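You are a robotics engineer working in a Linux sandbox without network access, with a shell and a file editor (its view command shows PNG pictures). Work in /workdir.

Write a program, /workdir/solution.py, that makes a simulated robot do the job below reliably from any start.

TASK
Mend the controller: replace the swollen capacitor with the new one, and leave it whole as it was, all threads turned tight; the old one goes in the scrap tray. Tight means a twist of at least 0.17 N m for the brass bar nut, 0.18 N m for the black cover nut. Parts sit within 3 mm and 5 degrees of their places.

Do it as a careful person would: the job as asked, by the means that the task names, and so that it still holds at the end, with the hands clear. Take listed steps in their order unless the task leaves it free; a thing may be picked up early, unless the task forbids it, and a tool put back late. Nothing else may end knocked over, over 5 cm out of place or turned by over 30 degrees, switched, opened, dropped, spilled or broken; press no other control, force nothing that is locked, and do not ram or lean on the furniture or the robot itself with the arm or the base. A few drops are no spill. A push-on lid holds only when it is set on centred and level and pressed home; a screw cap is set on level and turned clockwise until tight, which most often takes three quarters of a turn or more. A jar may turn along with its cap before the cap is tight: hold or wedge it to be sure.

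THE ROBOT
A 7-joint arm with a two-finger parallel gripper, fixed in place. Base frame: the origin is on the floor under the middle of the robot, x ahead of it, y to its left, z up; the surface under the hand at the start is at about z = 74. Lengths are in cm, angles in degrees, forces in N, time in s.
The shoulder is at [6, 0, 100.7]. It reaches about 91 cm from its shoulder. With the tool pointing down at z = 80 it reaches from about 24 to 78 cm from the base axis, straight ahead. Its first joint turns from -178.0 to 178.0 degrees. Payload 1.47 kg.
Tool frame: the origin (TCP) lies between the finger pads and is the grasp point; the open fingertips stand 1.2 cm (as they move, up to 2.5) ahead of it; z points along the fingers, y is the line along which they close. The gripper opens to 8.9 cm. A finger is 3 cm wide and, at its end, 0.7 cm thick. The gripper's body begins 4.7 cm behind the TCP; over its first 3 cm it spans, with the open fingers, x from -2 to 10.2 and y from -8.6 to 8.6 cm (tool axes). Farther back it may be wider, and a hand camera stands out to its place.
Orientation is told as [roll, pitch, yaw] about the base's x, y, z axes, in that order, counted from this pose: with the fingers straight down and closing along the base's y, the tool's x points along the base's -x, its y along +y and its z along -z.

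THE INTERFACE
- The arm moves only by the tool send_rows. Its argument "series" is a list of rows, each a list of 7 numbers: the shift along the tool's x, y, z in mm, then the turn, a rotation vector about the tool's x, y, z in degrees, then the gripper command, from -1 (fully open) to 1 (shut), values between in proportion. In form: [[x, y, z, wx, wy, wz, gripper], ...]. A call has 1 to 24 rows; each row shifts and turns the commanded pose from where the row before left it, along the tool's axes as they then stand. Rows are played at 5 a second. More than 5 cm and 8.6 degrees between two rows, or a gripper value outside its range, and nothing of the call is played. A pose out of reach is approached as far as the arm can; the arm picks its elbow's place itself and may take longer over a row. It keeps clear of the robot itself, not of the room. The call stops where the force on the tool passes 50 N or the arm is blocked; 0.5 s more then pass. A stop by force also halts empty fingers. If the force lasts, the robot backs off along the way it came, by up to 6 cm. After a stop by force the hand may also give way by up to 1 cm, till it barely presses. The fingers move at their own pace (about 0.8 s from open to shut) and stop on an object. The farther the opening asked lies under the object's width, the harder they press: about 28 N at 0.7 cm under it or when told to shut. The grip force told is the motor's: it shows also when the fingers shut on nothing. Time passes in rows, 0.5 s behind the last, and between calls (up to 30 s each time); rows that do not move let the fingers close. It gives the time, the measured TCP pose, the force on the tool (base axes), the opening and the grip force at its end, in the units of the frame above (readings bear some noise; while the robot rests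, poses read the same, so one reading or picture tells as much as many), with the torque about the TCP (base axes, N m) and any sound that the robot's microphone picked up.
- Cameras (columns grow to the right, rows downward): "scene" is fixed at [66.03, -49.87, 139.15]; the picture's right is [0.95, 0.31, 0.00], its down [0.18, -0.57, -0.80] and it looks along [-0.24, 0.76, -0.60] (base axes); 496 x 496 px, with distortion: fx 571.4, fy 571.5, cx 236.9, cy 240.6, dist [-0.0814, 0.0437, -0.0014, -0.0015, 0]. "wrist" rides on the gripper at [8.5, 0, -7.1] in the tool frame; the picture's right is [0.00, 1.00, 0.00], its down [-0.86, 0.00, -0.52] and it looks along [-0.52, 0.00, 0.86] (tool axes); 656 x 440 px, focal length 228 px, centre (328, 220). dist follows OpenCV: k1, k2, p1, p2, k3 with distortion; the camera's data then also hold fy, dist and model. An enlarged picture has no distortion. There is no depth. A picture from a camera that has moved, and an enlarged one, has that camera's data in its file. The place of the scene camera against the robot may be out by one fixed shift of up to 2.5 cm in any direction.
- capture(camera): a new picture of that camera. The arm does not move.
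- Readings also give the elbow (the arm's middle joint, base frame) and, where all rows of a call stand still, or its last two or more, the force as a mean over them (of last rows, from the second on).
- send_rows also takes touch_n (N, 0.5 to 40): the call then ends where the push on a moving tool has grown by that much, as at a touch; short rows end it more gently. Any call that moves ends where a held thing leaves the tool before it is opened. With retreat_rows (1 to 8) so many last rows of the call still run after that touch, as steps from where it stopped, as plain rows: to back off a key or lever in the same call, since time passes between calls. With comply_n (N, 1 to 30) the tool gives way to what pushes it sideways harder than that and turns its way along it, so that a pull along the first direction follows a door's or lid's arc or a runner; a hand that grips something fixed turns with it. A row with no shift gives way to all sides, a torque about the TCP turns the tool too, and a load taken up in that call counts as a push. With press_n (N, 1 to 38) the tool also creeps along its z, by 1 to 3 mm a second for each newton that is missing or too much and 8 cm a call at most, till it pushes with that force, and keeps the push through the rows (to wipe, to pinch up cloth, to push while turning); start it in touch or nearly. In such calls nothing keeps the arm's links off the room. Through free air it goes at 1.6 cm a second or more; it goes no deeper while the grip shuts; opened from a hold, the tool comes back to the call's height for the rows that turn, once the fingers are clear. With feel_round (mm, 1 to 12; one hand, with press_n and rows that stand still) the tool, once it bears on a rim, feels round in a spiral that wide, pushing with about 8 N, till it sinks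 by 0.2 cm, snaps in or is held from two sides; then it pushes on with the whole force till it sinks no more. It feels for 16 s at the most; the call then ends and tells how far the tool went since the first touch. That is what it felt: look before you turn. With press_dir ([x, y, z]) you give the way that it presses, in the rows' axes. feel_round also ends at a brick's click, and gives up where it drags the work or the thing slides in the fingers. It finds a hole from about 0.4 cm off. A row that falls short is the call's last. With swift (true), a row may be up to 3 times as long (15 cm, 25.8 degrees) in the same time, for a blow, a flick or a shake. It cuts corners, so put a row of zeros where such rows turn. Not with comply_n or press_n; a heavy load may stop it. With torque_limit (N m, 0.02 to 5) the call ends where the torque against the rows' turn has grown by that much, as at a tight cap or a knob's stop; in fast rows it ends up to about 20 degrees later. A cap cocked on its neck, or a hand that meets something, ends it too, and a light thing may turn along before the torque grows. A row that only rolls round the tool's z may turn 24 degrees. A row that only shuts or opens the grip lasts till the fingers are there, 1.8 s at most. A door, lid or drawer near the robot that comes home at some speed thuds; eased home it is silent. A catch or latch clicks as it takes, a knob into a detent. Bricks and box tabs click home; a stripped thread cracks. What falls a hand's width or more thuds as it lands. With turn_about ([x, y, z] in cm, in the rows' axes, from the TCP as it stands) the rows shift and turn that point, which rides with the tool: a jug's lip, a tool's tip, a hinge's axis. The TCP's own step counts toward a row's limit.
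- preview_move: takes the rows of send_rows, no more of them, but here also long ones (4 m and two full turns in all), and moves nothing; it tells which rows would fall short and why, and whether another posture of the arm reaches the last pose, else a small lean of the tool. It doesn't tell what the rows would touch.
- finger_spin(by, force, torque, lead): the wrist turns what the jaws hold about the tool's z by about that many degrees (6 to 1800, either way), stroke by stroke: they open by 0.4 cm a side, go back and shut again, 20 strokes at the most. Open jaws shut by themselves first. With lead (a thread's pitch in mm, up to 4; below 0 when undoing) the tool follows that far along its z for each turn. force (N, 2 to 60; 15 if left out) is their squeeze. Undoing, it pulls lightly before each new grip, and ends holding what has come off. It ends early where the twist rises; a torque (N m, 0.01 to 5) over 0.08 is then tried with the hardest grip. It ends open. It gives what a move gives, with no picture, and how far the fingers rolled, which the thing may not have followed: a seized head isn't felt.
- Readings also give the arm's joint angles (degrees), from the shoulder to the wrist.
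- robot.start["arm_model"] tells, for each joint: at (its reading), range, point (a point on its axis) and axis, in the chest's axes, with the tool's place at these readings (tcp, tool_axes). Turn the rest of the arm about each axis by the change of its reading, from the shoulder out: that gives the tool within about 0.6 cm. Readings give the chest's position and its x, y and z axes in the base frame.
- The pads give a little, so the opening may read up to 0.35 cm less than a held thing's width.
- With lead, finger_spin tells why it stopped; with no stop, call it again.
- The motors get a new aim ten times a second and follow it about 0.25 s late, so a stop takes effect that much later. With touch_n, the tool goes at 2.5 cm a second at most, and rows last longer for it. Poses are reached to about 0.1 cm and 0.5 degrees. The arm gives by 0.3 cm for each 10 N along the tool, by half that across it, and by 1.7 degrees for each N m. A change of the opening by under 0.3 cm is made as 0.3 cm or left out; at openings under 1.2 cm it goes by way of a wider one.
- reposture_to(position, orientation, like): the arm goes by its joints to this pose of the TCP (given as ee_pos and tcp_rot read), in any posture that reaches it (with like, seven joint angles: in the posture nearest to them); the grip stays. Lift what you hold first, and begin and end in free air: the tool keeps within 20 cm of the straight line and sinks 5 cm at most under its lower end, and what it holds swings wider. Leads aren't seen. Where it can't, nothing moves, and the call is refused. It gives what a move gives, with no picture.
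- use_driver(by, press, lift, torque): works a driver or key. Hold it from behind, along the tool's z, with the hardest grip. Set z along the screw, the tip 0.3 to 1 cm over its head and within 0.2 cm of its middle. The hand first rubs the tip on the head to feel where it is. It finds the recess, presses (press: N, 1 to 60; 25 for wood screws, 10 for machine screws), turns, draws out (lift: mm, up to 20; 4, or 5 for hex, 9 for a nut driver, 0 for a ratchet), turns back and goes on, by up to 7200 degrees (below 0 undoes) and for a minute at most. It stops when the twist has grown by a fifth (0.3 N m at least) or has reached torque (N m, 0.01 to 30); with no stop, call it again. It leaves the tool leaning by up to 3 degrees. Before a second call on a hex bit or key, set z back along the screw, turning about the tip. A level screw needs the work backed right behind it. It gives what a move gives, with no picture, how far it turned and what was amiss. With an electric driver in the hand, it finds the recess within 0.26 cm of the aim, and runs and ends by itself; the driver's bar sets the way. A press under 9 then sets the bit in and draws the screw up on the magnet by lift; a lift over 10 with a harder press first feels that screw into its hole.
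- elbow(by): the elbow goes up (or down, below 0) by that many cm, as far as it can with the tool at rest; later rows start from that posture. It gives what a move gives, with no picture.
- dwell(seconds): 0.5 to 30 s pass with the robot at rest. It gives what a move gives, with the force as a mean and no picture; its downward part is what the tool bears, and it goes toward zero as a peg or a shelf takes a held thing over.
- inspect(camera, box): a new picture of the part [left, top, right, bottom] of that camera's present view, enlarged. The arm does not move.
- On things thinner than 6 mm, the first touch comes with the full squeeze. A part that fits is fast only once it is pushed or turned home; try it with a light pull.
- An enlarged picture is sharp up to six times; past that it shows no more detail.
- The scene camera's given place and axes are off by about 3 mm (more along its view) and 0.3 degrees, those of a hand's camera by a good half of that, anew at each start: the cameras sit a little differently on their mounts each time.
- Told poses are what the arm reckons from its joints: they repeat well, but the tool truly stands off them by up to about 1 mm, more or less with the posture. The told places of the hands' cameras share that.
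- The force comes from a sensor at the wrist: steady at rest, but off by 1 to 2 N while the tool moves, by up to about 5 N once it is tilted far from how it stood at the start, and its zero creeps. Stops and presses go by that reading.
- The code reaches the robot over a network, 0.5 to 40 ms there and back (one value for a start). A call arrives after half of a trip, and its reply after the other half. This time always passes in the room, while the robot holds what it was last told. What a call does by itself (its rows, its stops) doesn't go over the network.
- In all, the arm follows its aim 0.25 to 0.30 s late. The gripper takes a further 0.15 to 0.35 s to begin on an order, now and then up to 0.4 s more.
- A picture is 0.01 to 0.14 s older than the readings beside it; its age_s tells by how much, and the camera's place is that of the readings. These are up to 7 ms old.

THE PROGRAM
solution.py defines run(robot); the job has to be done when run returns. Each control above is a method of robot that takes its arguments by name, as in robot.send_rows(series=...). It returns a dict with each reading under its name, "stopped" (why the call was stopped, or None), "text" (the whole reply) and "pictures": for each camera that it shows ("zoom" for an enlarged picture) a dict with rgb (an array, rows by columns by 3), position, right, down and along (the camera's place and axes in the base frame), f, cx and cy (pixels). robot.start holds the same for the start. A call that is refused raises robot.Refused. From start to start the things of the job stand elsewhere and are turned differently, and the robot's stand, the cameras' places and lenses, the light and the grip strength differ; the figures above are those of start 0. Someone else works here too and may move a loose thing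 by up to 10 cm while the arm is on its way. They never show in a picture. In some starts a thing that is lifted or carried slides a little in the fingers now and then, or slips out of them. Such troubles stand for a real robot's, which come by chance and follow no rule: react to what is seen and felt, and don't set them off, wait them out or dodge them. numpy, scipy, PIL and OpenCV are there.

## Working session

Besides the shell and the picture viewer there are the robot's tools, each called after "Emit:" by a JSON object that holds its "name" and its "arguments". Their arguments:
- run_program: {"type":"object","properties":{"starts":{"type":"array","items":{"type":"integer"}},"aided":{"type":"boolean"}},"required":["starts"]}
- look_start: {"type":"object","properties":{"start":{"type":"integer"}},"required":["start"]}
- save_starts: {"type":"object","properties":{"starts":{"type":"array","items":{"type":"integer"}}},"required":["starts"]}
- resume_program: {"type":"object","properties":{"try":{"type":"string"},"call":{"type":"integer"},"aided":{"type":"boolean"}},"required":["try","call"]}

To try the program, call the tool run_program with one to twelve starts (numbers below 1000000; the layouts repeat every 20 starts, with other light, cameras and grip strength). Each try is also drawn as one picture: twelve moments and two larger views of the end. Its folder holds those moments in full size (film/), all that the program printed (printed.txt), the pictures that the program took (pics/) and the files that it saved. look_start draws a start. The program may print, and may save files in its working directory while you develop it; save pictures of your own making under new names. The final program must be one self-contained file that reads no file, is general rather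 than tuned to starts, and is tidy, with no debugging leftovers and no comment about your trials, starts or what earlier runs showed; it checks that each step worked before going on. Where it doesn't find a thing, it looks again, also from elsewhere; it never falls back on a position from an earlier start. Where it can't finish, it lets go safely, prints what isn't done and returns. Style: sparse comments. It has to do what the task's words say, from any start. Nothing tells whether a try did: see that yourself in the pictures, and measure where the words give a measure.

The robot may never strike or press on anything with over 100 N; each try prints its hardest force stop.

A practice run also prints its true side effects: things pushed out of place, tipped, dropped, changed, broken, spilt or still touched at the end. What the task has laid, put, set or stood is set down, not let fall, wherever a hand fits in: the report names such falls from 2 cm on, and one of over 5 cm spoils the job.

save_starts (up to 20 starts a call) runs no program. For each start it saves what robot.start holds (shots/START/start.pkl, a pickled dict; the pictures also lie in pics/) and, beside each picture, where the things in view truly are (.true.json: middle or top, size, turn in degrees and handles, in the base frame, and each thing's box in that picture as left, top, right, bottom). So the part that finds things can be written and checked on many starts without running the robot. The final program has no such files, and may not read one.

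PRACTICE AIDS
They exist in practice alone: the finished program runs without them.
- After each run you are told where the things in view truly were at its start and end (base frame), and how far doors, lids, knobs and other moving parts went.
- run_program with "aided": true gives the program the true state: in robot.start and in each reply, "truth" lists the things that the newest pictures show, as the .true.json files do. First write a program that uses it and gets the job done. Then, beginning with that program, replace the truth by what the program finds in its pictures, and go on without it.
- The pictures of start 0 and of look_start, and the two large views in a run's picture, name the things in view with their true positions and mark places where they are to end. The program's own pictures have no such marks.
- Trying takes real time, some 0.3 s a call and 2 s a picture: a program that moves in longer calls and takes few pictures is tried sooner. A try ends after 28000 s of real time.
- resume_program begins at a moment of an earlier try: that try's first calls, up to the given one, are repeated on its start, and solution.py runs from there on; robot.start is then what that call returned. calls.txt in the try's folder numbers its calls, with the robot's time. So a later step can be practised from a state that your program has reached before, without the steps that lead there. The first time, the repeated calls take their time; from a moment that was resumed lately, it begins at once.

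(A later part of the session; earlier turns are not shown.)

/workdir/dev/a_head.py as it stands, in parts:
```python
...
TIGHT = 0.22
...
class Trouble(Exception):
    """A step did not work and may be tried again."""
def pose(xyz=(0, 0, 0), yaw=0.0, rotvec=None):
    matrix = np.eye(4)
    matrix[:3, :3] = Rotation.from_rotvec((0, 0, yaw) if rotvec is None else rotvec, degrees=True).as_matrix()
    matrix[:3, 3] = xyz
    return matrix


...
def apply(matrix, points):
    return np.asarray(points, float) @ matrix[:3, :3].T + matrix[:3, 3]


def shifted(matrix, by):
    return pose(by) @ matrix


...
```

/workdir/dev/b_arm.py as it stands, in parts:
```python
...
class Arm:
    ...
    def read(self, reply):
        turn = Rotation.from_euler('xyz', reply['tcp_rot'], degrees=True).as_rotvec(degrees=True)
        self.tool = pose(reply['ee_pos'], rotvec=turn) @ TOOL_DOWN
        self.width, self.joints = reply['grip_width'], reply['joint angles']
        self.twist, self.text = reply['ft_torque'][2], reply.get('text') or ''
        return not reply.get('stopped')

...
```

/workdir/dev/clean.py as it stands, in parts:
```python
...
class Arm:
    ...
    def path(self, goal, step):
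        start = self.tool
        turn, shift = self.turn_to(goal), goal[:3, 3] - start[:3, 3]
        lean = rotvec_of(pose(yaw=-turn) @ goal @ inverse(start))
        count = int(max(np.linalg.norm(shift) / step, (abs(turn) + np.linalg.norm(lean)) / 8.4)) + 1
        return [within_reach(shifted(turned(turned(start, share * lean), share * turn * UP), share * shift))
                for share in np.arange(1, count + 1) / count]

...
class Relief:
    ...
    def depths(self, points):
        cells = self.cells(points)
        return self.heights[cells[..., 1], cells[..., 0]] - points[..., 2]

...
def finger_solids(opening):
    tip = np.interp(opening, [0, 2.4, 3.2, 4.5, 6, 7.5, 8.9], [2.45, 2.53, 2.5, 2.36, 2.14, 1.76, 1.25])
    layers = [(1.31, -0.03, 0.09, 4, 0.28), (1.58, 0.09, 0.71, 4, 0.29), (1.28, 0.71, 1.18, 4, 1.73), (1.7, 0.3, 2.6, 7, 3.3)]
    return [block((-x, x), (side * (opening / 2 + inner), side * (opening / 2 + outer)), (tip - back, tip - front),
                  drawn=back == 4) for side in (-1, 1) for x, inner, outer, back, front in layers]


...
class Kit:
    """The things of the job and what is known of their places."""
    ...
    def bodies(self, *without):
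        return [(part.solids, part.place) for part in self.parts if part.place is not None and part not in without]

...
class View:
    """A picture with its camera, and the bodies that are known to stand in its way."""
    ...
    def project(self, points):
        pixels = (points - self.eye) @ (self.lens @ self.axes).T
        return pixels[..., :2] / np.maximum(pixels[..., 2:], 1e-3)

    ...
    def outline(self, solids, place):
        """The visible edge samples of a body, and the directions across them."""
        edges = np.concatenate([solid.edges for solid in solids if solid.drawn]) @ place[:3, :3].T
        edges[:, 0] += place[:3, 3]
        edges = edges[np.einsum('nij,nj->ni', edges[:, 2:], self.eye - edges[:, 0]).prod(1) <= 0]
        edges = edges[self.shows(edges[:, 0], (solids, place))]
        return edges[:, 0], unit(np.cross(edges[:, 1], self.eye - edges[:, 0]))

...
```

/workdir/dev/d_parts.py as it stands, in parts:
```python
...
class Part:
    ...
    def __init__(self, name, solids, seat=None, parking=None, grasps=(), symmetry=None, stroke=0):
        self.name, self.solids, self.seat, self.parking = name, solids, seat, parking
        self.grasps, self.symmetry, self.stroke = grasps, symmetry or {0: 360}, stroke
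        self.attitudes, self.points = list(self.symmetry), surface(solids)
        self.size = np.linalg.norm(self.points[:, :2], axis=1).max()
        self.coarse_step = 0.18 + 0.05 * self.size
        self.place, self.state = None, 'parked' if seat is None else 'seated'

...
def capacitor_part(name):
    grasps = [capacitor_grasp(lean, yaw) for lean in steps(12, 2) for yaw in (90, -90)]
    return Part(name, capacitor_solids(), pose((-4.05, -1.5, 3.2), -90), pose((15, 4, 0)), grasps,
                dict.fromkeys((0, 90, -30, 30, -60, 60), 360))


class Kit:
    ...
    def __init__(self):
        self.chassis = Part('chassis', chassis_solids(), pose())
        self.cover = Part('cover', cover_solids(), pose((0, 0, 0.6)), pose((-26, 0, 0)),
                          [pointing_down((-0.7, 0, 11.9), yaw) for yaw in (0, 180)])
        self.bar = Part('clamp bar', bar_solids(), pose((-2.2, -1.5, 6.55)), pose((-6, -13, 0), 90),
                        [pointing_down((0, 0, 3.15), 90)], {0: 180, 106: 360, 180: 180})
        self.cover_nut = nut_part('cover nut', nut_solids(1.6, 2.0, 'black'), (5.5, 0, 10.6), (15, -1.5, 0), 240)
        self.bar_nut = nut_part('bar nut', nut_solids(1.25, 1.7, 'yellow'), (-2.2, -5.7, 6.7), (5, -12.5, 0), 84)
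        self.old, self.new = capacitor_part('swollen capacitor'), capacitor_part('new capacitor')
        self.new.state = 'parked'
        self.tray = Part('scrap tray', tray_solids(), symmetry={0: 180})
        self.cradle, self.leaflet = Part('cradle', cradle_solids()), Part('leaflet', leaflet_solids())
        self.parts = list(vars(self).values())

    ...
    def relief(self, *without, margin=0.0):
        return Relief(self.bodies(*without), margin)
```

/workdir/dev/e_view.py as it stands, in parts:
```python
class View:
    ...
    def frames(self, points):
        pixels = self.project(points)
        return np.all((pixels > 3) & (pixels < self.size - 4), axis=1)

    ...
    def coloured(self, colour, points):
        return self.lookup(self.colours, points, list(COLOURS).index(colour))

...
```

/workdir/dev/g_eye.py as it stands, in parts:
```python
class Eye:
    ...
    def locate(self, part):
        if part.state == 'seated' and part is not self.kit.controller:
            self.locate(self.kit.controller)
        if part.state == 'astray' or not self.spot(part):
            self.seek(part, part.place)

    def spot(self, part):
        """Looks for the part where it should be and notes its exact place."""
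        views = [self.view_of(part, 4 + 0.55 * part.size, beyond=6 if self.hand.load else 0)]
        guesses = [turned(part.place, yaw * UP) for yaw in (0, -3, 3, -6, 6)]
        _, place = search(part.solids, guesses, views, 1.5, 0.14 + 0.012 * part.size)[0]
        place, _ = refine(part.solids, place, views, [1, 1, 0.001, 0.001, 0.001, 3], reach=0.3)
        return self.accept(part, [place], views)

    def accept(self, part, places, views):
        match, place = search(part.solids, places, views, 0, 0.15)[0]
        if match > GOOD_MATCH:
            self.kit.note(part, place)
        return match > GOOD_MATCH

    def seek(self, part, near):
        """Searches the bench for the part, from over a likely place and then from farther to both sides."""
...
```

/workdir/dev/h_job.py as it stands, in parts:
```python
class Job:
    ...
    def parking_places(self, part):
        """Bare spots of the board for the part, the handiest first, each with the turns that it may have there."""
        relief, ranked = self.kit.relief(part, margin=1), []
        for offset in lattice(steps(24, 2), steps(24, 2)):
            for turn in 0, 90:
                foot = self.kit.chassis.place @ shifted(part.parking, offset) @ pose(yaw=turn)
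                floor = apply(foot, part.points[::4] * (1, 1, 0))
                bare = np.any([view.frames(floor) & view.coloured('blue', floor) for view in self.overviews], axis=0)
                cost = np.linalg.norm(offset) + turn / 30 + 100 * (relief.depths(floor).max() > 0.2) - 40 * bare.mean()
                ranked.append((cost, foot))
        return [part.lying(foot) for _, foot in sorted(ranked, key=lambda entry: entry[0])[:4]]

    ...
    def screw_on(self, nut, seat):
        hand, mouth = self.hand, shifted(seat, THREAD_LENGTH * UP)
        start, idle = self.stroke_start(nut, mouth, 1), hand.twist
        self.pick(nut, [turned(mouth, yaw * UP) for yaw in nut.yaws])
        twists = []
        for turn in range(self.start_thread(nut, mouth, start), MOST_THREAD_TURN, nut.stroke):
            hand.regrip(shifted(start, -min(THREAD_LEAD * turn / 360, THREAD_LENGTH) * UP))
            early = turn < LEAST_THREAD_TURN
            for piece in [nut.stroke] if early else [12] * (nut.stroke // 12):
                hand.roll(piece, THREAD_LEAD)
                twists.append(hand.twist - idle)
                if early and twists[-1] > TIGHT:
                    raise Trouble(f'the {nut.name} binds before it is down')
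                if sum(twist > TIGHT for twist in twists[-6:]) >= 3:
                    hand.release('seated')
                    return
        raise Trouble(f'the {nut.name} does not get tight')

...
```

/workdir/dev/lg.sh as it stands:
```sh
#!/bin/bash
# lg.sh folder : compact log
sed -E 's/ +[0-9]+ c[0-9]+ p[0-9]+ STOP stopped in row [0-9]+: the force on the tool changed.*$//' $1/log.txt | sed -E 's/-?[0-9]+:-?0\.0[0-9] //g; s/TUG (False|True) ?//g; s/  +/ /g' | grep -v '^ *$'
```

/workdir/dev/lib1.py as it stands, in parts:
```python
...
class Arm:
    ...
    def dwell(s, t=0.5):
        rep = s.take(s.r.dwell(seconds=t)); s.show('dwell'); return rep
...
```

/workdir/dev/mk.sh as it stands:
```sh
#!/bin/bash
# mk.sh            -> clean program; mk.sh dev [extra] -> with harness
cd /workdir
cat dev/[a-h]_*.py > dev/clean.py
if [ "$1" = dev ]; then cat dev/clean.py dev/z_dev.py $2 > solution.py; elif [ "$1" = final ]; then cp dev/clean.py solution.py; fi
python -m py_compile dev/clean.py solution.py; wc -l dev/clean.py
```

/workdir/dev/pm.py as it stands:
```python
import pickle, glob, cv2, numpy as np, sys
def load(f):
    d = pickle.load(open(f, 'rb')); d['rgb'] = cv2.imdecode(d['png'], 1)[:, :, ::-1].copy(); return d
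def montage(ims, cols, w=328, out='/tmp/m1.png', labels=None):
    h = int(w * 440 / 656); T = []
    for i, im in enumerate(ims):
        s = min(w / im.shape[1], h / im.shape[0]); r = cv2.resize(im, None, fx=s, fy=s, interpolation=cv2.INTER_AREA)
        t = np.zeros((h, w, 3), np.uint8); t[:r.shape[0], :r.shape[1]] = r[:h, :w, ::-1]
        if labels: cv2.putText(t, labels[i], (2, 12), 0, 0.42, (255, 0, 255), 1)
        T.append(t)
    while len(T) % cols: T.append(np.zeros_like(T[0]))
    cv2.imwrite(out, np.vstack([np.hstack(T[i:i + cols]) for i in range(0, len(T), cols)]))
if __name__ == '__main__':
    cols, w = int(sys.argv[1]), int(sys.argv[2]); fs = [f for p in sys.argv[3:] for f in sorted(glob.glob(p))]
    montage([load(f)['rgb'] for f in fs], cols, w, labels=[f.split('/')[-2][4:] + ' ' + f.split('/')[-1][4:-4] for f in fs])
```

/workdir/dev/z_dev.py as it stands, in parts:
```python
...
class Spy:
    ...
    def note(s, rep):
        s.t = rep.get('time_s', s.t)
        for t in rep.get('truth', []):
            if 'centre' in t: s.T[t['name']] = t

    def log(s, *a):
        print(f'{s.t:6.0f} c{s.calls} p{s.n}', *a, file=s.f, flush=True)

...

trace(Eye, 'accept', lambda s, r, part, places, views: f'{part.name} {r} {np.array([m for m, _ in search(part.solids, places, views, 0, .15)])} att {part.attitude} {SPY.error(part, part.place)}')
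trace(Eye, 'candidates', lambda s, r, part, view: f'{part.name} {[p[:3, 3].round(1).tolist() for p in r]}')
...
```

```bash
cd /workdir; cat > dev/ed.py <<'E'
def sub(name, *pairs):
    p = f'/workdir/dev/{name}.py'; s = open(p).read()
    for a, b in zip(pairs[::2], pairs[1::2]):
        assert s.count(a) == 1, (name, s.count(a), a)
        s = s.replace(a, b)
    open(p, 'w').write(s)
E
python - <<'E'
exec(open('/workdir/dev/ed.py').read())
sub('h_job','''            for turn in 0, 90:
                foot = self.kit.chassis.place @ shifted(part.parking, offset) @ pose(yaw=turn)
                floor = apply(foot, part.points[::4] * (1, 1, 0))
                bare = np.any([view.frames(floor) & view.coloured('blue', floor) for view in self.overviews], axis=0)
                cost = np.linalg.norm(offset) + turn / 30 + 100 * (relief.depths(floor).max() > 0.2) - 40 * bare.mean()
                ranked.append((cost, foot))
''','''            foot = self.kit.chassis.place @ shifted(part.parking, offset)
            floor = apply(foot, part.points * (0.9, 0.9, 0))
            bare = np.any([view.frames(floor) & view.coloured('blue', floor) for view in self.overviews], axis=0)
            ranked.append((np.linalg.norm(offset) + 100 * (relief.depths(floor).max() > 0.2) - 40 * bare.mean(), foot))
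''',"self.kit.relief(part, margin=1), []","self.kit.relief(part, margin=1.5), []",
"if sum(twist > TIGHT for twist in twists[-6:]) >= 3:","if twists[-1] > 1.6 * TIGHT or sum(twist > TIGHT for twist in twists[-6:]) >= 3:")
sub('d_parts',"pose((15, 4, 0)), grasps","pose((-21, -12, 0), -90), grasps","pose((-26, 0, 0))","pose((-26, 2, 0))","(15, -1.5, 0)","(15.5, -1.5, 0)",
"        self.coarse_step = 0.18 + 0.05 * self.size\n","        self.fine_step, self.coarse_step = 0.14 + 0.012 * self.size, 0.18 + 0.05 * self.size\n")
sub('g_eye',"views, 1.5, 0.14 + 0.012 * part.size)[0]","views, 1.5, part.fine_step)[0]","places, views, 0, 0.15)[0]","places, views, 0, part.fine_step)[0]",
'''            self.seek(part, part.place)

''','''            self.seek(part, part.place)
            if not self.spot(part):
                raise Trouble(f'the {part.name} is no longer where it was seen')

''')
sub('z_dev',"places, views, 0, .15)","places, views, 0, part.fine_step)")
E
cat > dev/x_drop.py <<'E'


def prepare():
    rng = np.random.default_rng(int(SPY.start['pictures']['scene']['rgb'].sum()) + SEED)
    done = set()
    def hook(kw):
        h = SPY.job and SPY.job.hand
        if not h or not h.load or h.load.state != 'held': return
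        names = [f.name for f in traceback.extract_stack()]
        key = (h.load.name, 'fit' in names)
        if key in done or 'travel' not in names or 'touch_n' in kw: return
        done.add(key)
        if rng.random() > CHANCE.get(h.load.name, 0): return
        rows = [list(r) for r in kw['series']]; k = rng.integers(len(rows))
        rows = rows[:k + 3]
        for r in rows[k:]: r[6] = 1 - 2 * (h.width + 1.5) / 8.9
        SPY.log('INJECT drop', key, k, len(kw['series']))
        SPY.r.send_rows(series=rows); SPY.r.dwell(seconds=1)
        rep = SPY.r.send_rows(series=[[0, 0, 0, 0, 0, 0, rows[-1][6]]]); SPY.calls += 3; SPY.note(rep)
        return dict(rep, text='the held thing left the tool', stopped='left the tool')
    SPY.hook = hook


SEED = 0
CHANCE = {'cover nut': .5, 'bar nut': .5, 'clamp bar': .5, 'cover': .3, 'swollen capacitor': .5, 'new capacitor': .7}
E
dev/mk.sh dev dev/x_drop.py; df -h /workdir | tail -1; du -sh runs/023_start0
```

```text
1096 dev/clean.py
/dev/vda        252G  2.0G   80G   3% /
49M	runs/023_start0
```

Emit:
{"name": "run_program", "arguments": {"starts": [101,102,103,104,106,107,108,109,110,112,114,117], "aided": true}}

```text
start 101: the program ran to its end; ended at 434 s after 240 calls; force stops 0; side effects: none; picture: runs/024_start101/film.png
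truly, at the start (base frame, cm): new capacitor middle [59.6, 29.4, 77.5], turned 51.0 degrees; controller cover middle [38.8, 40.4, 81.1], turned -39.0 degrees; black cover nut middle [43.1, 36.9, 85.5], turned -39.0 degrees; scrap tray top [51.3, 16.8, 75.3], turned -39.0 degrees; scrap tray middle [51.3, 16.8, 76.6], turned -39.0 degrees
truly, at the end (base frame, cm): new capacitor middle [59.6, 29.4, 77.5], turned 51.0 degrees; controller cover middle [38.8, 40.4, 81.1], turned -39.0 degrees; black cover nut middle [50.0, 29.5, 75.9], turned 108.0 degrees; scrap tray top [51.3, 16.8, 75.3], turned -39.0 degrees; scrap tray middle [51.3, 16.8, 76.6], turned -39.0 degrees; controller chassis middle [38.8, 40.4, 80.1], turned -39.0 degrees; blue kit board middle [36.1, 38.7, 76.0], turned -39.0 degrees; controller leaflet middle [55.4, 62.5, 87.3], turned -40.0 degrees
While taking off the cover nut: the cover nut is no longer where it was seen.
While taking off the cover nut: the cover nut is no longer where it was seen.
While taking off the cover nut: the cover nut is no longer where it was seen.
While taking off the cover nut: the cover nut is no longer where it was seen.
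While taking off the cover nut: the cover nut is no longer where it was seen.
Not done: taking off the cover nut, taking off the cover, taking off the bar nut, taking off the clamp bar, scrapping the swollen capacitor, fitting the new capacitor, fitting the clamp bar, fitting the bar nut, fitting the cover, fitting the cover nut.
time 433.7 calls 240 cpu 55

start 102: the program ran to its end; ended at 949 s after 498 calls; force stops 0; side effects: none; picture: runs/024_start102/film.png
truly, at the start (base frame, cm): new capacitor middle [56.8, -33.2, 77.5], turned 7.0 degrees; controller cover middle [49.6, -10.8, 81.1], turned -83.0 degrees; black cover nut middle [50.2, -16.3, 85.5], turned -83.0 degrees; scrap tray top [42.0, -36.4, 75.3], turned -83.0 degrees; scrap tray middle [42.0, -36.4, 76.6], turned -83.0 degrees; blue kit board middle [46.5, -10.2, 76.0], turned -83.0 degrees; controller chassis middle [49.6, -10.8, 80.1], turned -83.0 degrees
truly, at the end (base frame, cm): new capacitor middle [56.8, -33.2, 77.5], turned 7.0 degrees; controller cover middle [49.6, -10.7, 81.1], turned -83.0 degrees; black cover nut middle [49.9, -26.4, 75.9], turned 2.0 degrees; scrap tray top [42.0, -36.3, 75.3], turned -83.0 degrees; scrap tray middle [42.0, -36.3, 76.6], turned -83.0 degrees; controller chassis middle [49.6, -10.7, 80.1], turned -83.0 degrees; blue kit board middle [46.5, -10.1, 76.0], turned -83.0 degrees; controller leaflet middle [78.0, -11.2, 87.3], turned -82.0 degrees
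While taking off the cover nut: the cover nut slipped out.
While taking off the cover nut: the fingers missed the cover nut.
While taking off the cover nut: the hand met something.
While taking off the cover nut: the cover nut is no longer where it was seen.
While taking off the cover nut: the cover nut is no longer where it was seen.
Not done: taking off the cover nut, taking off the cover, taking off the bar nut, taking off the clamp bar, scrapping the swollen capacitor, fitting the new capacitor, fitting the clamp bar, fitting the bar nut, fitting the cover, fitting the cover nut.
time 949.4 calls 498 cpu 164

start 103: the program ran to its end; ended at 340 s after 180 calls; force stops 0; side effects: none; picture: runs/024_start103/film.png
truly, at the start (base frame, cm): new capacitor middle [64.7, 23.0, 77.5], turned 42.0 degrees; controller cover middle [45.9, 37.2, 81.1], turned -48.0 degrees; black cover nut middle [49.6, 33.1, 85.5], turned -48.0 degrees; scrap tray top [54.5, 11.9, 75.3], turned -48.0 degrees; controller chassis middle [45.9, 37.2, 80.1], turned -48.0 degrees; blue kit board middle [43.0, 35.9, 76.0], turned -48.0 degrees; scrap tray middle [54.5, 11.9, 76.6], turned -48.0 degrees; controller leaflet middle [66.2, 49.3, 87.3], turned -47.0 degrees
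truly, at the end (base frame, cm): new capacitor middle [64.7, 23.0, 77.5], turned 42.0 degrees; controller cover middle [45.9, 37.2, 81.1], turned -48.0 degrees; black cover nut middle [55.1, 24.6, 75.9], turned 99.0 degrees; scrap tray top [54.5, 11.9, 75.3], turned -48.0 degrees
While taking off the cover nut: the cover nut is no longer where it was seen.
While taking off the cover nut: the cover nut is out of reach.
While taking off the cover nut: the cover nut is out of reach.
While taking off the cover nut: the cover nut is out of reach.
While taking off the cover nut: the cover nut is out of reach.
Not done: taking off the cover nut, taking off the cover, taking off the bar nut, taking off the clamp bar, scrapping the swollen capacitor, fitting the new capacitor, fitting the clamp bar, fitting the bar nut, fitting the cover, fitting the cover nut.
time 340.2 calls 180 cpu 47

start 104: the program ran to its end; ended at 362 s after 196 calls; force stops 0; side effects: none; picture: runs/024_start104/film.png
truly, at the start (base frame, cm): new capacitor middle [64.6, 17.5, 77.5], turned 50.0 degrees; controller cover middle [44.1, 29.1, 81.1], turned -40.0 degrees; black cover nut middle [48.3, 25.5, 85.5], turned -40.0 degrees; scrap tray top [55.9, 5.2, 75.3], turned -40.0 degrees; scrap tray middle [55.9, 5.2, 76.6], turned -40.0 degrees
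truly, at the end (base frame, cm): new capacitor middle [64.6, 17.5, 77.5], turned 50.0 degrees; controller cover middle [44.1, 29.1, 81.1], turned -40.0 degrees; black cover nut middle [53.9, 19.2, 75.9], turned 145.0 degrees; scrap tray top [55.9, 5.2, 75.3], turned -40.0 degrees; controller chassis middle [44.1, 29.1, 80.1], turned -40.0 degrees; scrap tray middle [55.9, 5.2, 76.6], turned -40.0 degrees; blue kit board middle [41.4, 27.5, 76.0], turned -40.0 degrees; controller leaflet middle [62.5, 50.9, 87.3], turned -42.0 degrees
While taking off the cover nut: the cover nut slipped out.
While taking off the cover nut: the cover nut is no longer where it was seen.
While taking off the cover nut: the cover nut is no longer where it was seen.
While taking off the cover nut: the cover nut is no longer where it was seen.
While taking off the cover nut: the cover nut is no longer where it was seen.
Not done: taking off the cover nut, taking off the cover, taking off the bar nut, taking off the clamp bar, scrapping the swollen capacitor, fitting the new capacitor, fitting the clamp bar, fitting the bar nut, fitting the cover, fitting the cover nut.
time 362.5 calls 196 cpu 53

start 106: the program ran to its end; ended at 951 s after 418 calls; force stops 0; side effects: none; picture: runs/024_start106/film.png
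truly, at the start (base frame, cm): new capacitor middle [65.2, 9.4, 77.5], turned 42.0 degrees; controller cover middle [46.5, 23.7, 81.1], turned -48.0 degrees; black cover nut middle [50.1, 19.6, 85.5], turned -48.0 degrees; scrap tray top [54.9, -1.6, 75.3], turned -48.0 degrees; scrap tray middle [54.9, -1.6, 76.6], turned -48.0 degrees; blue kit board middle [43.6, 22.5, 76.0], turned -48.0 degrees; controller chassis middle [46.5, 23.7, 80.1], turned -48.0 degrees
truly, at the end (base frame, cm): new capacitor middle [65.0, 9.5, 77.5], turned 42.0 degrees; controller cover middle [46.4, 23.7, 81.1], turned -48.0 degrees; black cover nut middle [55.9, 11.0, 75.9], turned 100.0 degrees; scrap tray top [54.9, -1.6, 75.3], turned -48.0 degrees; scrap tray middle [54.9, -1.6, 76.6], turned -48.0 degrees; folded work shirt middle [83.8, -18.6, 76.9], turned -47.0 degrees; folded work shirt middle [84.7, -17.1, 74.9], turned -50.0 degrees; controller chassis middle [46.4, 23.7, 80.1], turned -48.0 degrees; blue kit board middle [43.6, 22.5, 76.0], turned -48.0 degrees
While taking off the cover nut: the cover nut has tipped over.
While taking off the cover nut: the hand met something.
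While taking off the cover nut: the cover nut is no longer where it was seen.
While taking off the cover nut: the hand met something.
While taking off the cover nut: the hand met something.
Not done: taking off the cover nut, taking off the cover, taking off the bar nut, taking off the clamp bar, scrapping the swollen capacitor, fitting the new capacitor, fitting the clamp bar, fitting the bar nut, fitting the cover, fitting the cover nut.
time 950.8 calls 418 cpu 208

start 107: the program ran to its end; ended at 899 s after 455 calls; force stops 0; side effects: none; picture: runs/024_start107/film.png
truly, at the start (base frame, cm): new capacitor middle [76.2, 17.3, 77.5], turned 47.0 degrees; controller cover middle [56.3, 29.9, 81.1], turned -43.0 degrees; black cover nut middle [60.3, 26.2, 85.5], turned -43.0 degrees; scrap tray top [66.9, 5.5, 75.3], turned -43.0 degrees; blue kit board middle [53.5, 28.4, 76.0], turned -43.0 degrees
truly, at the end (base frame, cm): new capacitor middle [76.2, 17.3, 77.5], turned 47.0 degrees; controller cover middle [56.3, 29.9, 81.1], turned -43.0 degrees; black cover nut middle [66.4, 19.5, 75.9], turned -142.0 degrees; scrap tray top [66.9, 5.5, 75.3], turned -43.0 degrees
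While taking off the cover nut: the cover nut slipped out.
While taking off the cover nut: the cover nut is no longer where it was seen.
While taking off the cover nut: the cover nut is no longer where it was seen.
While taking off the cover nut: the cover nut is no longer where it was seen.
While taking off the cover nut: the cover nut was not found.
Not done: taking off the cover nut, taking off the cover, taking off the bar nut, taking off the clamp bar, scrapping the swollen capacitor, fitting the new capacitor, fitting the clamp bar, fitting the bar nut, fitting the cover, fitting the cover nut.
time 899.4 calls 455 cpu 129

start 108: the program ran to its end; ended at 1189 s after 660 calls; force stops 1, the hardest at 50 N; side effects: none; picture: runs/024_start108/film.png
truly, at the start (base frame, cm): new capacitor middle [58.7, 27.7, 77.5], turned 49.0 degrees; controller cover middle [38.2, 39.4, 81.1], turned -41.0 degrees; black cover nut middle [42.4, 35.8, 85.5], turned -41.0 degrees; scrap tray top [50.0, 15.5, 75.3], turned -41.0 degrees
truly, at the end (base frame, cm): new capacitor middle [13.6, 42.1, 77.1], turned 49.0 degrees; red clamp bar middle [25.2, 33.4, 75.9], turned -130.0 degrees; controller cover middle [19.9, 58.0, 80.5], turned -41.0 degrees; brass bar nut middle [33.9, 26.7, 75.7], turned -6.0 degrees; black cover nut middle [49.1, 28.1, 75.9], turned 106.0 degrees; swollen capacitor middle [48.0, 15.3, 77.6], turned -131.0 degrees; scrap tray top [49.8, 15.3, 75.3], turned -40.0 degrees; controller chassis middle [38.2, 39.4, 80.1], turned -41.0 degrees; blue kit board middle [35.5, 37.8, 76.0], turned -41.0 degrees; scrap tray middle [49.8, 15.3, 76.6], turned -40.0 degrees; controller leaflet middle [54.7, 62.0, 87.3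], turned -31.0 degrees
While scrapping the swollen capacitor: the swollen capacitor slipped out.
While scrapping the swollen capacitor: the swollen capacitor did not go down to its place.
While scrapping the swollen capacitor: the hand met something.
While scrapping the swollen capacitor: the hand met something.
While scrapping the swollen capacitor: the hand met something.
Not done: scrapping the swollen capacitor, fitting the new capacitor, fitting the clamp bar, fitting the bar nut, fitting the cover, fitting the cover nut.
time 1188.6 calls 660 cpu 195

start 109: the program ran to its end; ended at 1362 s after 690 calls; force stops 0; side effects: none; picture: runs/024_start109/film.png
truly, at the start (base frame, cm): new capacitor middle [57.8, 29.1, 77.5], turned 51.0 degrees; controller cover middle [37.0, 40.1, 81.1], turned -39.0 degrees; black cover nut middle [41.3, 36.7, 85.5], turned -39.0 degrees; scrap tray top [49.5, 16.6, 75.3], turned -39.0 degrees; blue kit board middle [34.4, 38.4, 76.0], turned -39.0 degrees; controller chassis middle [37.0, 40.1, 80.1], turned -39.0 degrees
truly, at the end (base frame, cm): new capacitor middle [57.8, 29.1, 77.5], turned 51.0 degrees; controller cover middle [37.0, 40.1, 81.1], turned -39.0 degrees; black cover nut middle [43.5, 34.3, 85.5], turned -105.0 degrees; scrap tray top [49.5, 16.6, 75.3], turned -39.0 degrees
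While taking off the cover nut: the cover nut slipped out.
While taking off the cover nut: the fingers missed the cover nut.
While taking off the cover nut: the cover nut is no longer where it was seen.
While taking off the cover nut: the cover nut was not found.
While taking off the cover nut: the cover nut is no longer where it was seen.
Not done: taking off the cover nut, taking off the cover, taking off the bar nut, taking off the clamp bar, scrapping the swollen capacitor, fitting the new capacitor, fitting the clamp bar, fitting the bar nut, fitting the cover, fitting the cover nut.
time 1361.8 calls 690 cpu 177

start 110: the program ran to its end; ended at 749 s after 391 calls; force stops 0; side effects: none; picture: runs/024_start110/film.png
truly, at the start (base frame, cm): new capacitor middle [67.1, 9.8, 77.5], turned 41.0 degrees; controller cover middle [48.5, 24.3, 81.1], turned -49.0 degrees; black cover nut middle [52.1, 20.1, 85.5], turned -49.0 degrees; scrap tray top [56.7, -1.1, 75.3], turned -49.0 degrees; controller chassis middle [48.5, 24.3, 80.1], turned -49.0 degrees; blue kit board middle [45.6, 23.0, 76.0], turned -49.0 degrees; scrap tray middle [56.7, -1.1, 76.6], turned -49.0 degrees; controller leaflet middle [66.6, 44.7, 87.3], turned -59.0 degrees
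truly, at the end (base frame, cm): new capacitor middle [67.1, 9.8, 77.5], turned 41.0 degrees; controller cover middle [48.4, 24.3, 81.1], turned -49.0 degrees; black cover nut middle [57.6, 11.7, 75.9], turned 96.0 degrees; scrap tray top [56.7, -1.1, 75.3], turned -49.0 degrees; scrap tray middle [56.7, -1.1, 76.6], turned -49.0 degrees; folded work shirt middle [85.5, -18.3, 76.9], turned -48.0 degrees; controller chassis middle [48.4, 24.3, 80.1], turned -49.0 degrees; folded work shirt middle [86.4, -16.8, 74.9], turned -50.0 degrees; blue kit board middle [45.5, 23.1, 76.0], turned -49.0 degrees
While taking off the cover nut: the cover nut has tipped over.
While taking off the cover nut: the fingers missed the cover nut.
While taking off the cover nut: the hand met something.
While taking off the cover nut: the fingers missed the cover nut.
While taking off the cover nut: the fingers missed the cover nut.
Not done: taking off the cover nut, taking off the cover, taking off the bar nut, taking off the clamp bar, scrapping the swollen capacitor, fitting the new capacitor, fitting the clamp bar, fitting the bar nut, fitting the cover, fitting the cover nut.
time 748.9 calls 391 cpu 106

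start 112: the program ran to its end; ended at 427 s after 240 calls; force stops 0; side effects: none; picture: runs/024_start112/film.png
truly, at the start (base frame, cm): new capacitor middle [76.6, 19.1, 77.5], turned 44.0 degrees; controller cover middle [57.4, 32.7, 81.1], turned -46.0 degrees; black cover nut middle [61.2, 28.7, 85.5], turned -46.0 degrees; scrap tray top [66.7, 7.7, 75.3], turned -46.0 degrees; blue kit board middle [54.5, 31.3, 76.0], turned -46.0 degrees; controller chassis middle [57.4, 32.7, 80.1], turned -46.0 degrees; scrap tray middle [66.7, 7.7, 76.6], turned -46.0 degrees
truly, at the end (base frame, cm): new capacitor middle [76.6, 19.1, 77.5], turned 44.0 degrees; controller cover middle [57.3, 32.7, 81.1], turned -46.0 degrees; black cover nut middle [67.1, 20.4, 75.9], turned 106.0 degrees; scrap tray top [66.7, 7.7, 75.3], turned -46.0 degrees; scrap tray middle [66.7, 7.7, 76.6], turned -46.0 degrees; controller chassis middle [57.3, 32.7, 80.1], turned -46.0 degrees; blue kit board middle [54.5, 31.4, 76.0], turned -46.0 degrees; controller leaflet middle [76.9, 51.1, 87.3], turned -45.0 degrees
While taking off the cover nut: the cover nut is no longer where it was seen.
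While taking off the cover nut: the cover nut is no longer where it was seen.
While taking off the cover nut: the cover nut is no longer where it was seen.
While taking off the cover nut: the cover nut is no longer where it was seen.
While taking off the cover nut: the cover nut is no longer where it was seen.
Not done: taking off the cover nut, taking off the cover, taking off the bar nut, taking off the clamp bar, scrapping the swollen capacitor, fitting the new capacitor, fitting the clamp bar, fitting the bar nut, fitting the cover, fitting the cover nut.
time 426.6 calls 240 cpu 57

start 114: the program ran to its end; ended at 390 s after 204 calls; force stops 0; side effects: none; picture: runs/024_start114/film.png
truly, at the start (base frame, cm): new capacitor middle [70.9, 21.2, 77.5], turned 41.0 degrees; controller cover middle [52.3, 35.6, 81.1], turned -49.0 degrees; black cover nut middle [55.9, 31.5, 85.5], turned -49.0 degrees; scrap tray top [60.6, 10.3, 75.3], turned -49.0 degrees; controller chassis middle [52.3, 35.6, 80.1], turned -49.0 degrees; blue kit board middle [49.3, 34.4, 76.0], turned -49.0 degrees; scrap tray middle [60.6, 10.3, 76.6], turned -49.0 degrees; controller leaflet middle [68.3, 52.6, 87.3], turned -48.0 degrees
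truly, at the end (base frame, cm): new capacitor middle [70.8, 21.3, 77.5], turned 41.0 degrees; controller cover middle [52.2, 35.6, 81.1], turned -49.0 degrees; black cover nut middle [61.4, 23.2, 75.9], turned 89.0 degrees; scrap tray top [60.6, 10.3, 75.3], turned -49.0 degrees; scrap tray middle [60.6, 10.3, 76.6], turned -49.0 degrees; controller chassis middle [52.2, 35.6, 80.1], turned -49.0 degrees; blue kit board middle [49.3, 34.4, 76.0], turned -49.0 degrees; controller leaflet middle [68.3, 52.6, 87.3], turned -48.0 degrees
While taking off the cover nut: the cover nut slipped out.
While taking off the cover nut: the cover nut is no longer where it was seen.
While taking off the cover nut: the hand met something.
While taking off the cover nut: the cover nut is no longer where it was seen.
While taking off the cover nut: the cover nut is no longer where it was seen.
Not done: taking off the cover nut, taking off the cover, taking off the bar nut, taking off the clamp bar, scrapping the swollen capacitor, fitting the new capacitor, fitting the clamp bar, fitting the bar nut, fitting the cover, fitting the cover nut.
time 389.7 calls 204 cpu 54

start 117: the program ran to its end; ended at 429 s after 239 calls; force stops 0; side effects: none; picture: runs/024_start117/film.png
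truly, at the start (base frame, cm): new capacitor middle [72.5, 26.2, 77.5], turned 44.0 degrees; controller cover middle [53.2, 39.7, 81.1], turned -46.0 degrees; black cover nut middle [57.0, 35.7, 85.5], turned -46.0 degrees; scrap tray top [62.7, 14.8, 75.3], turned -46.0 degrees; blue kit board middle [50.3, 38.3, 76.0], turned -46.0 degrees; controller chassis middle [53.2, 39.7, 80.1], turned -46.0 degrees; scrap tray middle [62.7, 14.8, 76.6], turned -46.0 degrees
truly, at the end (base frame, cm): new capacitor middle [72.5, 26.2, 77.5], turned 44.0 degrees; controller cover middle [53.2, 39.7, 81.1], turned -46.0 degrees; black cover nut middle [62.8, 27.4, 75.9], turned 103.0 degrees; scrap tray top [62.7, 14.8, 75.3], turned -46.0 degrees; scrap tray middle [62.7, 14.8, 76.6], turned -46.0 degrees; controller chassis middle [53.2, 39.7, 80.1], turned -46.0 degrees; blue kit board middle [50.3, 38.3, 76.0], turned -46.0 degrees; controller leaflet middle [69.7, 58.7, 87.3], turned -41.0 degrees
While taking off the cover nut: the cover nut is no longer where it was seen.
While taking off the cover nut: the cover nut is no longer where it was seen.
While taking off the cover nut: the cover nut is no longer where it was seen.
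While taking off the cover nut: the cover nut is no longer where it was seen.
While taking off the cover nut: the cover nut is no longer where it was seen.
Not done: taking off the cover nut, taking off the cover, taking off the bar nut, taking off the clamp bar, scrapping the swollen capacitor, fitting the new capacitor, fitting the clamp bar, fitting the bar nut, fitting the cover, fitting the cover nut.
time 429.1 calls 239 cpu 55
```

```bash
cd /workdir; for s in 101 103 106; do echo == $s; dev/lg.sh runs/024_start$s | sed -n '/check_hold cover nut/,$p' | head -11 | cut -c1-230; done
```

```text
== 101
 217 c114 p20 check_hold cover nut 0.64 hold [ 0.06 -0.01 2.19] at [15.6 -1.57 3.66] yaw 30.0 tilt 1 | err [-0.05 0.06 -0.24] dyaw -28.0 ttilt 0 
 224 c118 p20 lower True [-0.01 0.01 -0.23] F [-0.1, -0.2, 0.5] [15.4 -1.51 2.96] yaw 177 tilt 1 
 225 c120 p21 check_hold cover nut 0.63 hold [0.07 0. 2.15] at [15.49 -1.5 0.82] yaw 30.0 tilt 0 | err [-0.1 0.05 -0.18] dyaw -28.0 ttilt 1 
 242 c127 p22 accept cover nut False [0.] att 0 at [15.49 -1.5 0.82] yaw 30.0 tilt 0 | err [-0.03 -0.03 -0.18] dyaw -27.0 ttilt 0 
 247 c131 p23 candidates cover nut [[50.0, 29.5, 75.9], [55.9, 48.4, 86.5], [29.9, 18.6, 76.5], [27.8, -8.4, 76.5], [23.3, -59.5, 76.5], [65.4, -57.6, 76.5]] 
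 266 c142 p26 accept cover nut True [0.95 0.95 0.54 0.53 0.39 0.33] att 0 at [15.51 -1.46 0.84] yaw 61.4 tilt 0 | err [-0.01 0.02 -0.16] dyaw 4.4 ttilt 0 
 266 c142 p26 examine cover nut True 
 277 c147 p27 accept cover nut False [0.] att 0 at [15.51 -1.46 0.84] yaw 61.4 tilt 0 | err [-0.01 0.02 -0.16] dyaw 4.4 ttilt 0 
 277 c147 p27 TROUBLE the cover nut is no longer where it was seen < run run attempt put_aside check_parked locate
 279 c150 p28 accept cover nut False [0.] att 0 at [15.51 -1.46 0.84] yaw 61.4 tilt 0 | err [-0.01 0.02 -0.16] dyaw 4.4 ttilt 0 
 285 c154 p29 candidates cover nut [[50.0, 29.5, 75.9], [56.4, 48.9, 86.5], [30.1, 18.6, 76.5], [26.3, -6.0, 75.9], [23.8, -58.5, 76.5], [32.5, -22.2, 76.5]] 
== 103
 215 c115 p20 check_hold cover nut 0.61 hold [-0.06 -0.03 1.9 ] at [15.44 -1.45 3.68] yaw 30.2 tilt 0 | err [ 0. 0.02 -0.02] dyaw -27.1 ttilt 0 
 221 c119 p20 lower True [0.04 0.03 0.02] F [0.0, -0.4, 0.2] [15.59 -1.49 2.92] yaw 174 tilt 0 
 222 c121 p21 check_hold cover nut 0.63 hold [-0.1 -0.02 1.94] at [15.49 -1.46 0.98] yaw 29.9 tilt 0 | err [-0.02 0.07 -0.02] dyaw -27.4 ttilt 0 
 239 c128 p22 accept cover nut False [0.] att 0 at [15.49 -1.46 0.98] yaw 29.9 tilt 0 | err [-0.02 0.07 -0.02] dyaw -27.4 ttilt 0 
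 244 c132 p23 candidates cover nut [[55.2, 24.7, 75.9], [68.2, 34.2, 86.5], [70.0, -62.2, 75.9], [78.4, -45.8, 75.9], [93.2, -32.2, 75.9], [79.8, 12.4, 76.5], [3.8, -93.7, 75.9]] 
 260 c143 p26 accept cover nut True [0.96 0.96 0.54 0.54 0.43 0.35] att 0 at [15.5 -1.45 0.98] yaw 69.8 tilt 0 | err [-0.01 0.08 -0.02] dyaw 12.5 ttilt 0 
 260 c143 p26 examine cover nut True 
 273 c148 p27 accept cover nut False [0.] att 0 at [15.5 -1.45 0.98] yaw 69.8 tilt 0 | err [-0.01 0.08 -0.02] dyaw 12.5 ttilt 0 
 273 c148 p27 TROUBLE the cover nut is no longer where it was seen < run run attempt put_aside check_parked locate
 274 c151 p28 accept cover nut False [0.] att 0 at [15.5 -1.45 0.98] yaw 69.8 tilt 0 | err [-0.01 0.08 -0.02] dyaw 12.5 ttilt 0 
 279 c155 p29 candidates cover nut [[78.8, -55.4, 75.9], [77.7, -45.5, 75.9], [11.0, -86.4, 75.9], [72.0, -55.0, 76.5]] 
== 106
 514 c208 p50 check_hold cover nut 0.57 hold [-0.03 0. 2.09] at [15.43 -1.55 3.4 ] yaw 29.7 tilt 1 | err [-0.02 -0.03 -0.2 ] dyaw -27.8 ttilt 0 
 520 c212 p50 lower True [ 0.07 0. -0.21] F [-0.3, -0.5, 0.3] [15.57 -1.46 2.88] yaw 177 tilt 1 
 521 c214 p51 check_hold cover nut 0.54 hold [-0.02 0.01 2.09] at [15.58 -1.45 0.79] yaw 29.9 tilt 1 | err [ 0.07 -0. -0.21] dyaw -28.6 ttilt 0 
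 538 c221 p52 accept cover nut False [0.] att 0 at [15.58 -1.45 0.79] yaw 29.9 tilt 0 | err [ 0.01 -0.08 -0.21] dyaw -28.6 ttilt 0 
 544 c225 p53 candidates cover nut [[64.1, -3.7, 76.5], [32.3, 6.5, 76.5], [65.3, 26.5, 86.5], [65.8, 11.1, 76.5], [89.0, 6.2, 96.5], [59.0, 17.4, 76.5], [31.6, 6.8, 76.5]] 
 560 c235 p56 accept cover nut False [0.26 0.11 0.08 0.07 0.05 0. ] att 90 at [31.99 -4.98 1.6 ] yaw 68.5 tilt 90 | err [16.41 -3.6 0.6 ] dyaw 10.0 ttilt 0 
 560 c235 p56 examine cover nut False [3s]
 578 c244 p59 accept cover nut False [0. 0. 0. 0. 0. 0.] att 90 at [ 3.32 -21.97 1.6 ] yaw 168.5 tilt 90 | err [-12.26 -20.6 0.6 ] dyaw 20.0 ttilt 0 
 578 c244 p59 examine cover nut False 
 600 c254 p62 accept cover nut False [0. 0. 0. 0. 0. 0.] att 90 at [10.18 15.95 11.6 ] yaw 148.5 tilt 90 | err [-5.4 17.32 10.6 ] dyaw 0.0 ttilt 0 
 600 c254 p62 examine cover nut False 
```

```bash
cd /workdir; cat > dev/rv.py <<'E'
# replay pictures of harness runs
import sys, pickle, glob, time; sys.path.insert(0,'/workdir/dev')
from pm import load, montage
exec(open('/workdir/dev/clean.py').read())
np.set_printoptions(precision=2,suppress=True,linewidth=200)
NAMES = {'cover': 'controller cover', 'chassis': 'controller chassis', 'cover nut': 'black cover nut', 'bar nut': 'brass bar nut','clamp bar': 'red clamp bar', 'swollen capacitor': 'swollen capacitor', 'new capacitor': 'new capacitor', 'scrap tray': 'scrap tray'}
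def pic(run,st,n): return load(f'/workdir/runs/{run:03d}_start{st}/{n:03d}.pkl')
def kit_of(d):
    k=Kit()
    for p in k.parts:
        if p.name in d['parts']: p.place,p.state=d['parts'][p.name]
    return k
def part_of(k,name): return [p for p in k.parts if p.name==name][0]
def view_of(d,k,part):
    load_=d['load'] and part_of(k,d['load'])
    sc=[*k.bodies(part,load_),(finger_solids(d['width']),d['tool'])]
    if load_ not in (None,part): sc.append((load_.solids,d['tool']@d['hold']))
    return View(d,d['tool'][:3,:3]@d['mount'],sc)
def draw(view,bodies,gamma=0.75):
    im=(255*(view.rgb/255.)**gamma).astype('u1')
    for (S,P),c in zip(bodies,[(0,255,0),(255,0,255),(0,255,255),(255,0,0)]*4):
        for u in view.project(view.outline(S,P)[0]): cv2.circle(im,(int(u[0]*16),int(u[1]*16)),14,c,-1,cv2.LINE_AA,4)
    return im
def show(items,cols=4,w=420):
    montage([(255*(pic(*i)['rgb']/255.)**.8).astype('u1') for i in items],cols,w,labels=[f'{i[1]} p{i[2]}' for i in items])
if __name__=='__main__':
    run=int(sys.argv[1]); show([(run,int(a.split(':')[0]),int(n)) for a in sys.argv[2:] for n in a.split(':')[1].split(',')])
E
for s in 102 109 114 107; do echo == $s; dev/lg.sh runs/024_start$s | sed -n '/INJECT/,$p' | grep -v examine | head -12 | cut -c1-200; done; python dev/rv.py 24 101:22,23,24,25,26 103:29 106:53,56
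```

```text
== 102
 330 c149 p32 INJECT drop ('cover nut', False) 10 24
 337 c153 p32 TROUBLE the cover nut slipped out < attempt put_aside carry set_down travel go play
 342 c158 p33 candidates cover nut [[50.3, -20.5, 85.5], [9.2, -56.9, 76.5], [6.0, -30.2, 76.5], [-3.7, -86.4, 75.9]] 
 354 c167 p36 accept cover nut False [0. 0. 0. 0. 0. 0.] att 0 at [ 9.74 -0.5 10.6 ] yaw 103.4 tilt 0 | err [-0.09 0.07 0. ] dyaw 9.0 ttilt 0 
 373 c177 p39 accept cover nut False [0.15 0.14 0.13 0.13 0.09 0.09] att 90 at [ 41.11 -45.48 1.6 ] yaw 43.4 tilt 90 | err [ 31.27 -44.91 -9. ] dyaw 39.0 ttilt 0 
 391 c186 p42 accept cover nut False [0.17 0.13 0.09 0.08 0.06 0.06] att 90 at [ 14.28 -45.55 1.6 ] yaw 23.4 tilt 90 | err [ 4.45 -44.98 -9. ] dyaw 19.0 ttilt 0 
 402 c190 p43 candidates cover nut [[50.3, -20.5, 85.5], [48.8, -31.1, 76.5], [7.5, -16.0, 76.5]] 
 415 c199 p46 accept cover nut False [0.13 0. 0. 0. 0. 0. ] att 0 at [ 9.76 -0.5 10.6 ] yaw 83.4 tilt 0 | err [-0.07 0.07 0. ] dyaw -11.0 ttilt 0 
 434 c209 p49 accept cover nut False [0.29 0.2 0.07 0.05 0. 0. ] att 90 at [20.08 -3.12 1.6 ] yaw 43.4 tilt 90 | err [10.25 -2.55 -9. ] dyaw 39.0 ttilt 0 
 451 c218 p52 accept cover nut False [0.2 0.14 0.1 0.08 0.08 0.07] att 90 at [ 0.31 -42.41 1.6 ] yaw 23.4 tilt 90 | err [ -9.52 -41.84 -9. ] dyaw 19.0 ttilt 0 
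 459 c221 p53 candidates cover nut [[-31.3, -75.4, 76.5], [-24.4, -69.0, 75.9], [-19.3, -6.5, 76.5]] 
 483 c232 p56 accept cover nut False [0.15 0.15 0.1 0.07 0.07 0.07] att 90 at [ 54.85 -87.84 1.6 ] yaw -156.6 tilt 90 | err [ 45.02 -87.27 -9. ] dyaw 19.0 ttilt 0 
== 109
 200 c107 p19 INJECT drop ('cover nut', False) 7 24
 206 c111 p19 TROUBLE the cover nut slipped out < attempt put_aside carry set_down travel go play
 210 c116 p20 candidates cover nut [[43.5, 34.2, 85.5], [81.5, -31.9, 75.9], [13.3, -79.8, 76.5]] 
 223 c125 p23 accept cover nut False [0. 0. 0. 0. 0. 0.] att 0 at [ 8.7 -0.57 10.6 ] yaw 38.7 tilt 0 | err [ 0.04 -0.05 0. ] dyaw 15.0 ttilt 0 
 244 c136 p26 accept cover nut False [0. 0. 0. 0. 0. 0.] att 0 at [ 79.71 -28.49 1. ] yaw 38.7 tilt 0 | err [ 71.05 -27.96 -9.6 ] dyaw 15.0 ttilt 0 
 262 c146 p29 accept cover nut False [0.2 0.19 0.19 0.19 0.12 0.12] att 90 at [ 56.44 -108.46 1.6 ] yaw 98.7 tilt 90 | err [ 47.79 -107.93 -9. ] dyaw -15.0 ttilt 0 
 277 c151 p30 candidates cover nut [[43.8, 34.2, 85.5], [54.9, 29.5, 76.5], [29.0, 72.1, 76.5], [42.0, 92.0, 76.5], [70.9, 23.0, 75.9], [70.5, 22.1, 75.9]] 
 290 c160 p33 accept cover nut False [0. 0. 0. 0. 0. 0.] att 0 at [ 8.92 -0.4 10.6 ] yaw 38.7 tilt 0 | err [0.26 0.13 0. ] dyaw 15.0 ttilt 0 
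 308 c170 p36 accept cover nut False [0. 0. 0. 0. 0. 0.] att 90 at [20.54 2.88 1.6 ] yaw -81.3 tilt 90 | err [11.88 3.41 -9. ] dyaw -15.0 ttilt 0 
 336 c182 p39 accept cover nut True [0.41 0.35 0.35 0.33 0.23 0.19] att 90 at [-25.41 17.91 0.75] yaw 93.6 tilt 83 | err [-34.07 18.43 -9.85] dyaw -20.1 ttilt 0 
 344 c185 p40 accept cover nut True [0.53] att 90 at [-24.76 18.07 0.75] yaw 86.9 tilt 83 | err [-33.42 18.6 -9.85] dyaw -26.8 ttilt 0 
 372 c194 p40 TROUBLE the fingers missed the cover nut < put_aside set_upright turn_nut_over carry pick take
== 114
== 107
 206 c111 p19 INJECT drop ('cover nut', False) 9 24
 212 c115 p19 TROUBLE the cover nut slipped out < attempt put_aside carry set_down travel go play
 217 c120 p20 candidates cover nut [[66.5, 19.5, 75.9], [71.6, 38.1, 86.5], [60.7, 40.7, 76.5], [26.7, -43.3, 76.5], [69.2, 32.1, 76.5], [84.3, 32.9, 91.5]] 
 234 c131 p23 accept cover nut True [0.93 0.93 0.9 0.89 0.46 0.43] att 180 at [14.54 -0.68 0.82] yaw 60.6 tilt 180 | err [ 0.03 0.03 -0.18] dyaw -20.6 ttilt 180 
 246 c136 p24 accept cover nut False [0.] att 180 at [14.54 -0.68 0.82] yaw 60.6 tilt 180 | err [ 0.03 0.03 -0.18] dyaw -20.6 ttilt 180 
 246 c136 p24 TROUBLE the cover nut is no longer where it was seen < <module> run run attempt put_aside locate
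 252 c140 p25 candidates cover nut [[63.4, 38.0, 76.5], [67.5, 33.1, 76.5], [-13.6, -95.9, 76.5], [59.0, -51.4, 76.5], [85.8, 32.9, 91.5], [91.6, 8.9, 76.5]] 
 271 c151 p28 accept cover nut False [0.18 0.18 0.17 0.16 0.11 0.1 ] att 90 at [-0.32 10.76 1.6 ] yaw 63.2 tilt 90 | err [-14.83 11.47 0.6 ] dyaw -18.0 ttilt 180 
 306 c165 p31 accept cover nut False [0.13 0.12 0.08 0.07 0.07 0. ] att 90 at [6. 9.98 1.6 ] yaw 83.2 tilt 90 | err [-8.52 10.68 0.6 ] dyaw 2.0 ttilt 180 
 340 c178 p34 accept cover nut False [0. 0. 0. 0. 0. 0.] att 90 at [ 35.29 -139.62 1.6 ] yaw -176.8 tilt 90 | err [ 20.77 -138.91 0.6 ] dyaw 12.0 ttilt 180 
 353 c183 p35 candidates cover nut [[18.5, -6.8, 76.5], [91.4, 17.4, 81.5], [50.6, 56.7, 91.5]] 
 367 c195 p38 accept cover nut False [0.15 0.05 0.04 0.04 0.04 0. ] att 90 at [ -2.36 -52.7 1.6 ] yaw -156.8 tilt 90 | err [-16.87 -51.99 0.6 ] dyaw 32.0 ttilt 180 
```

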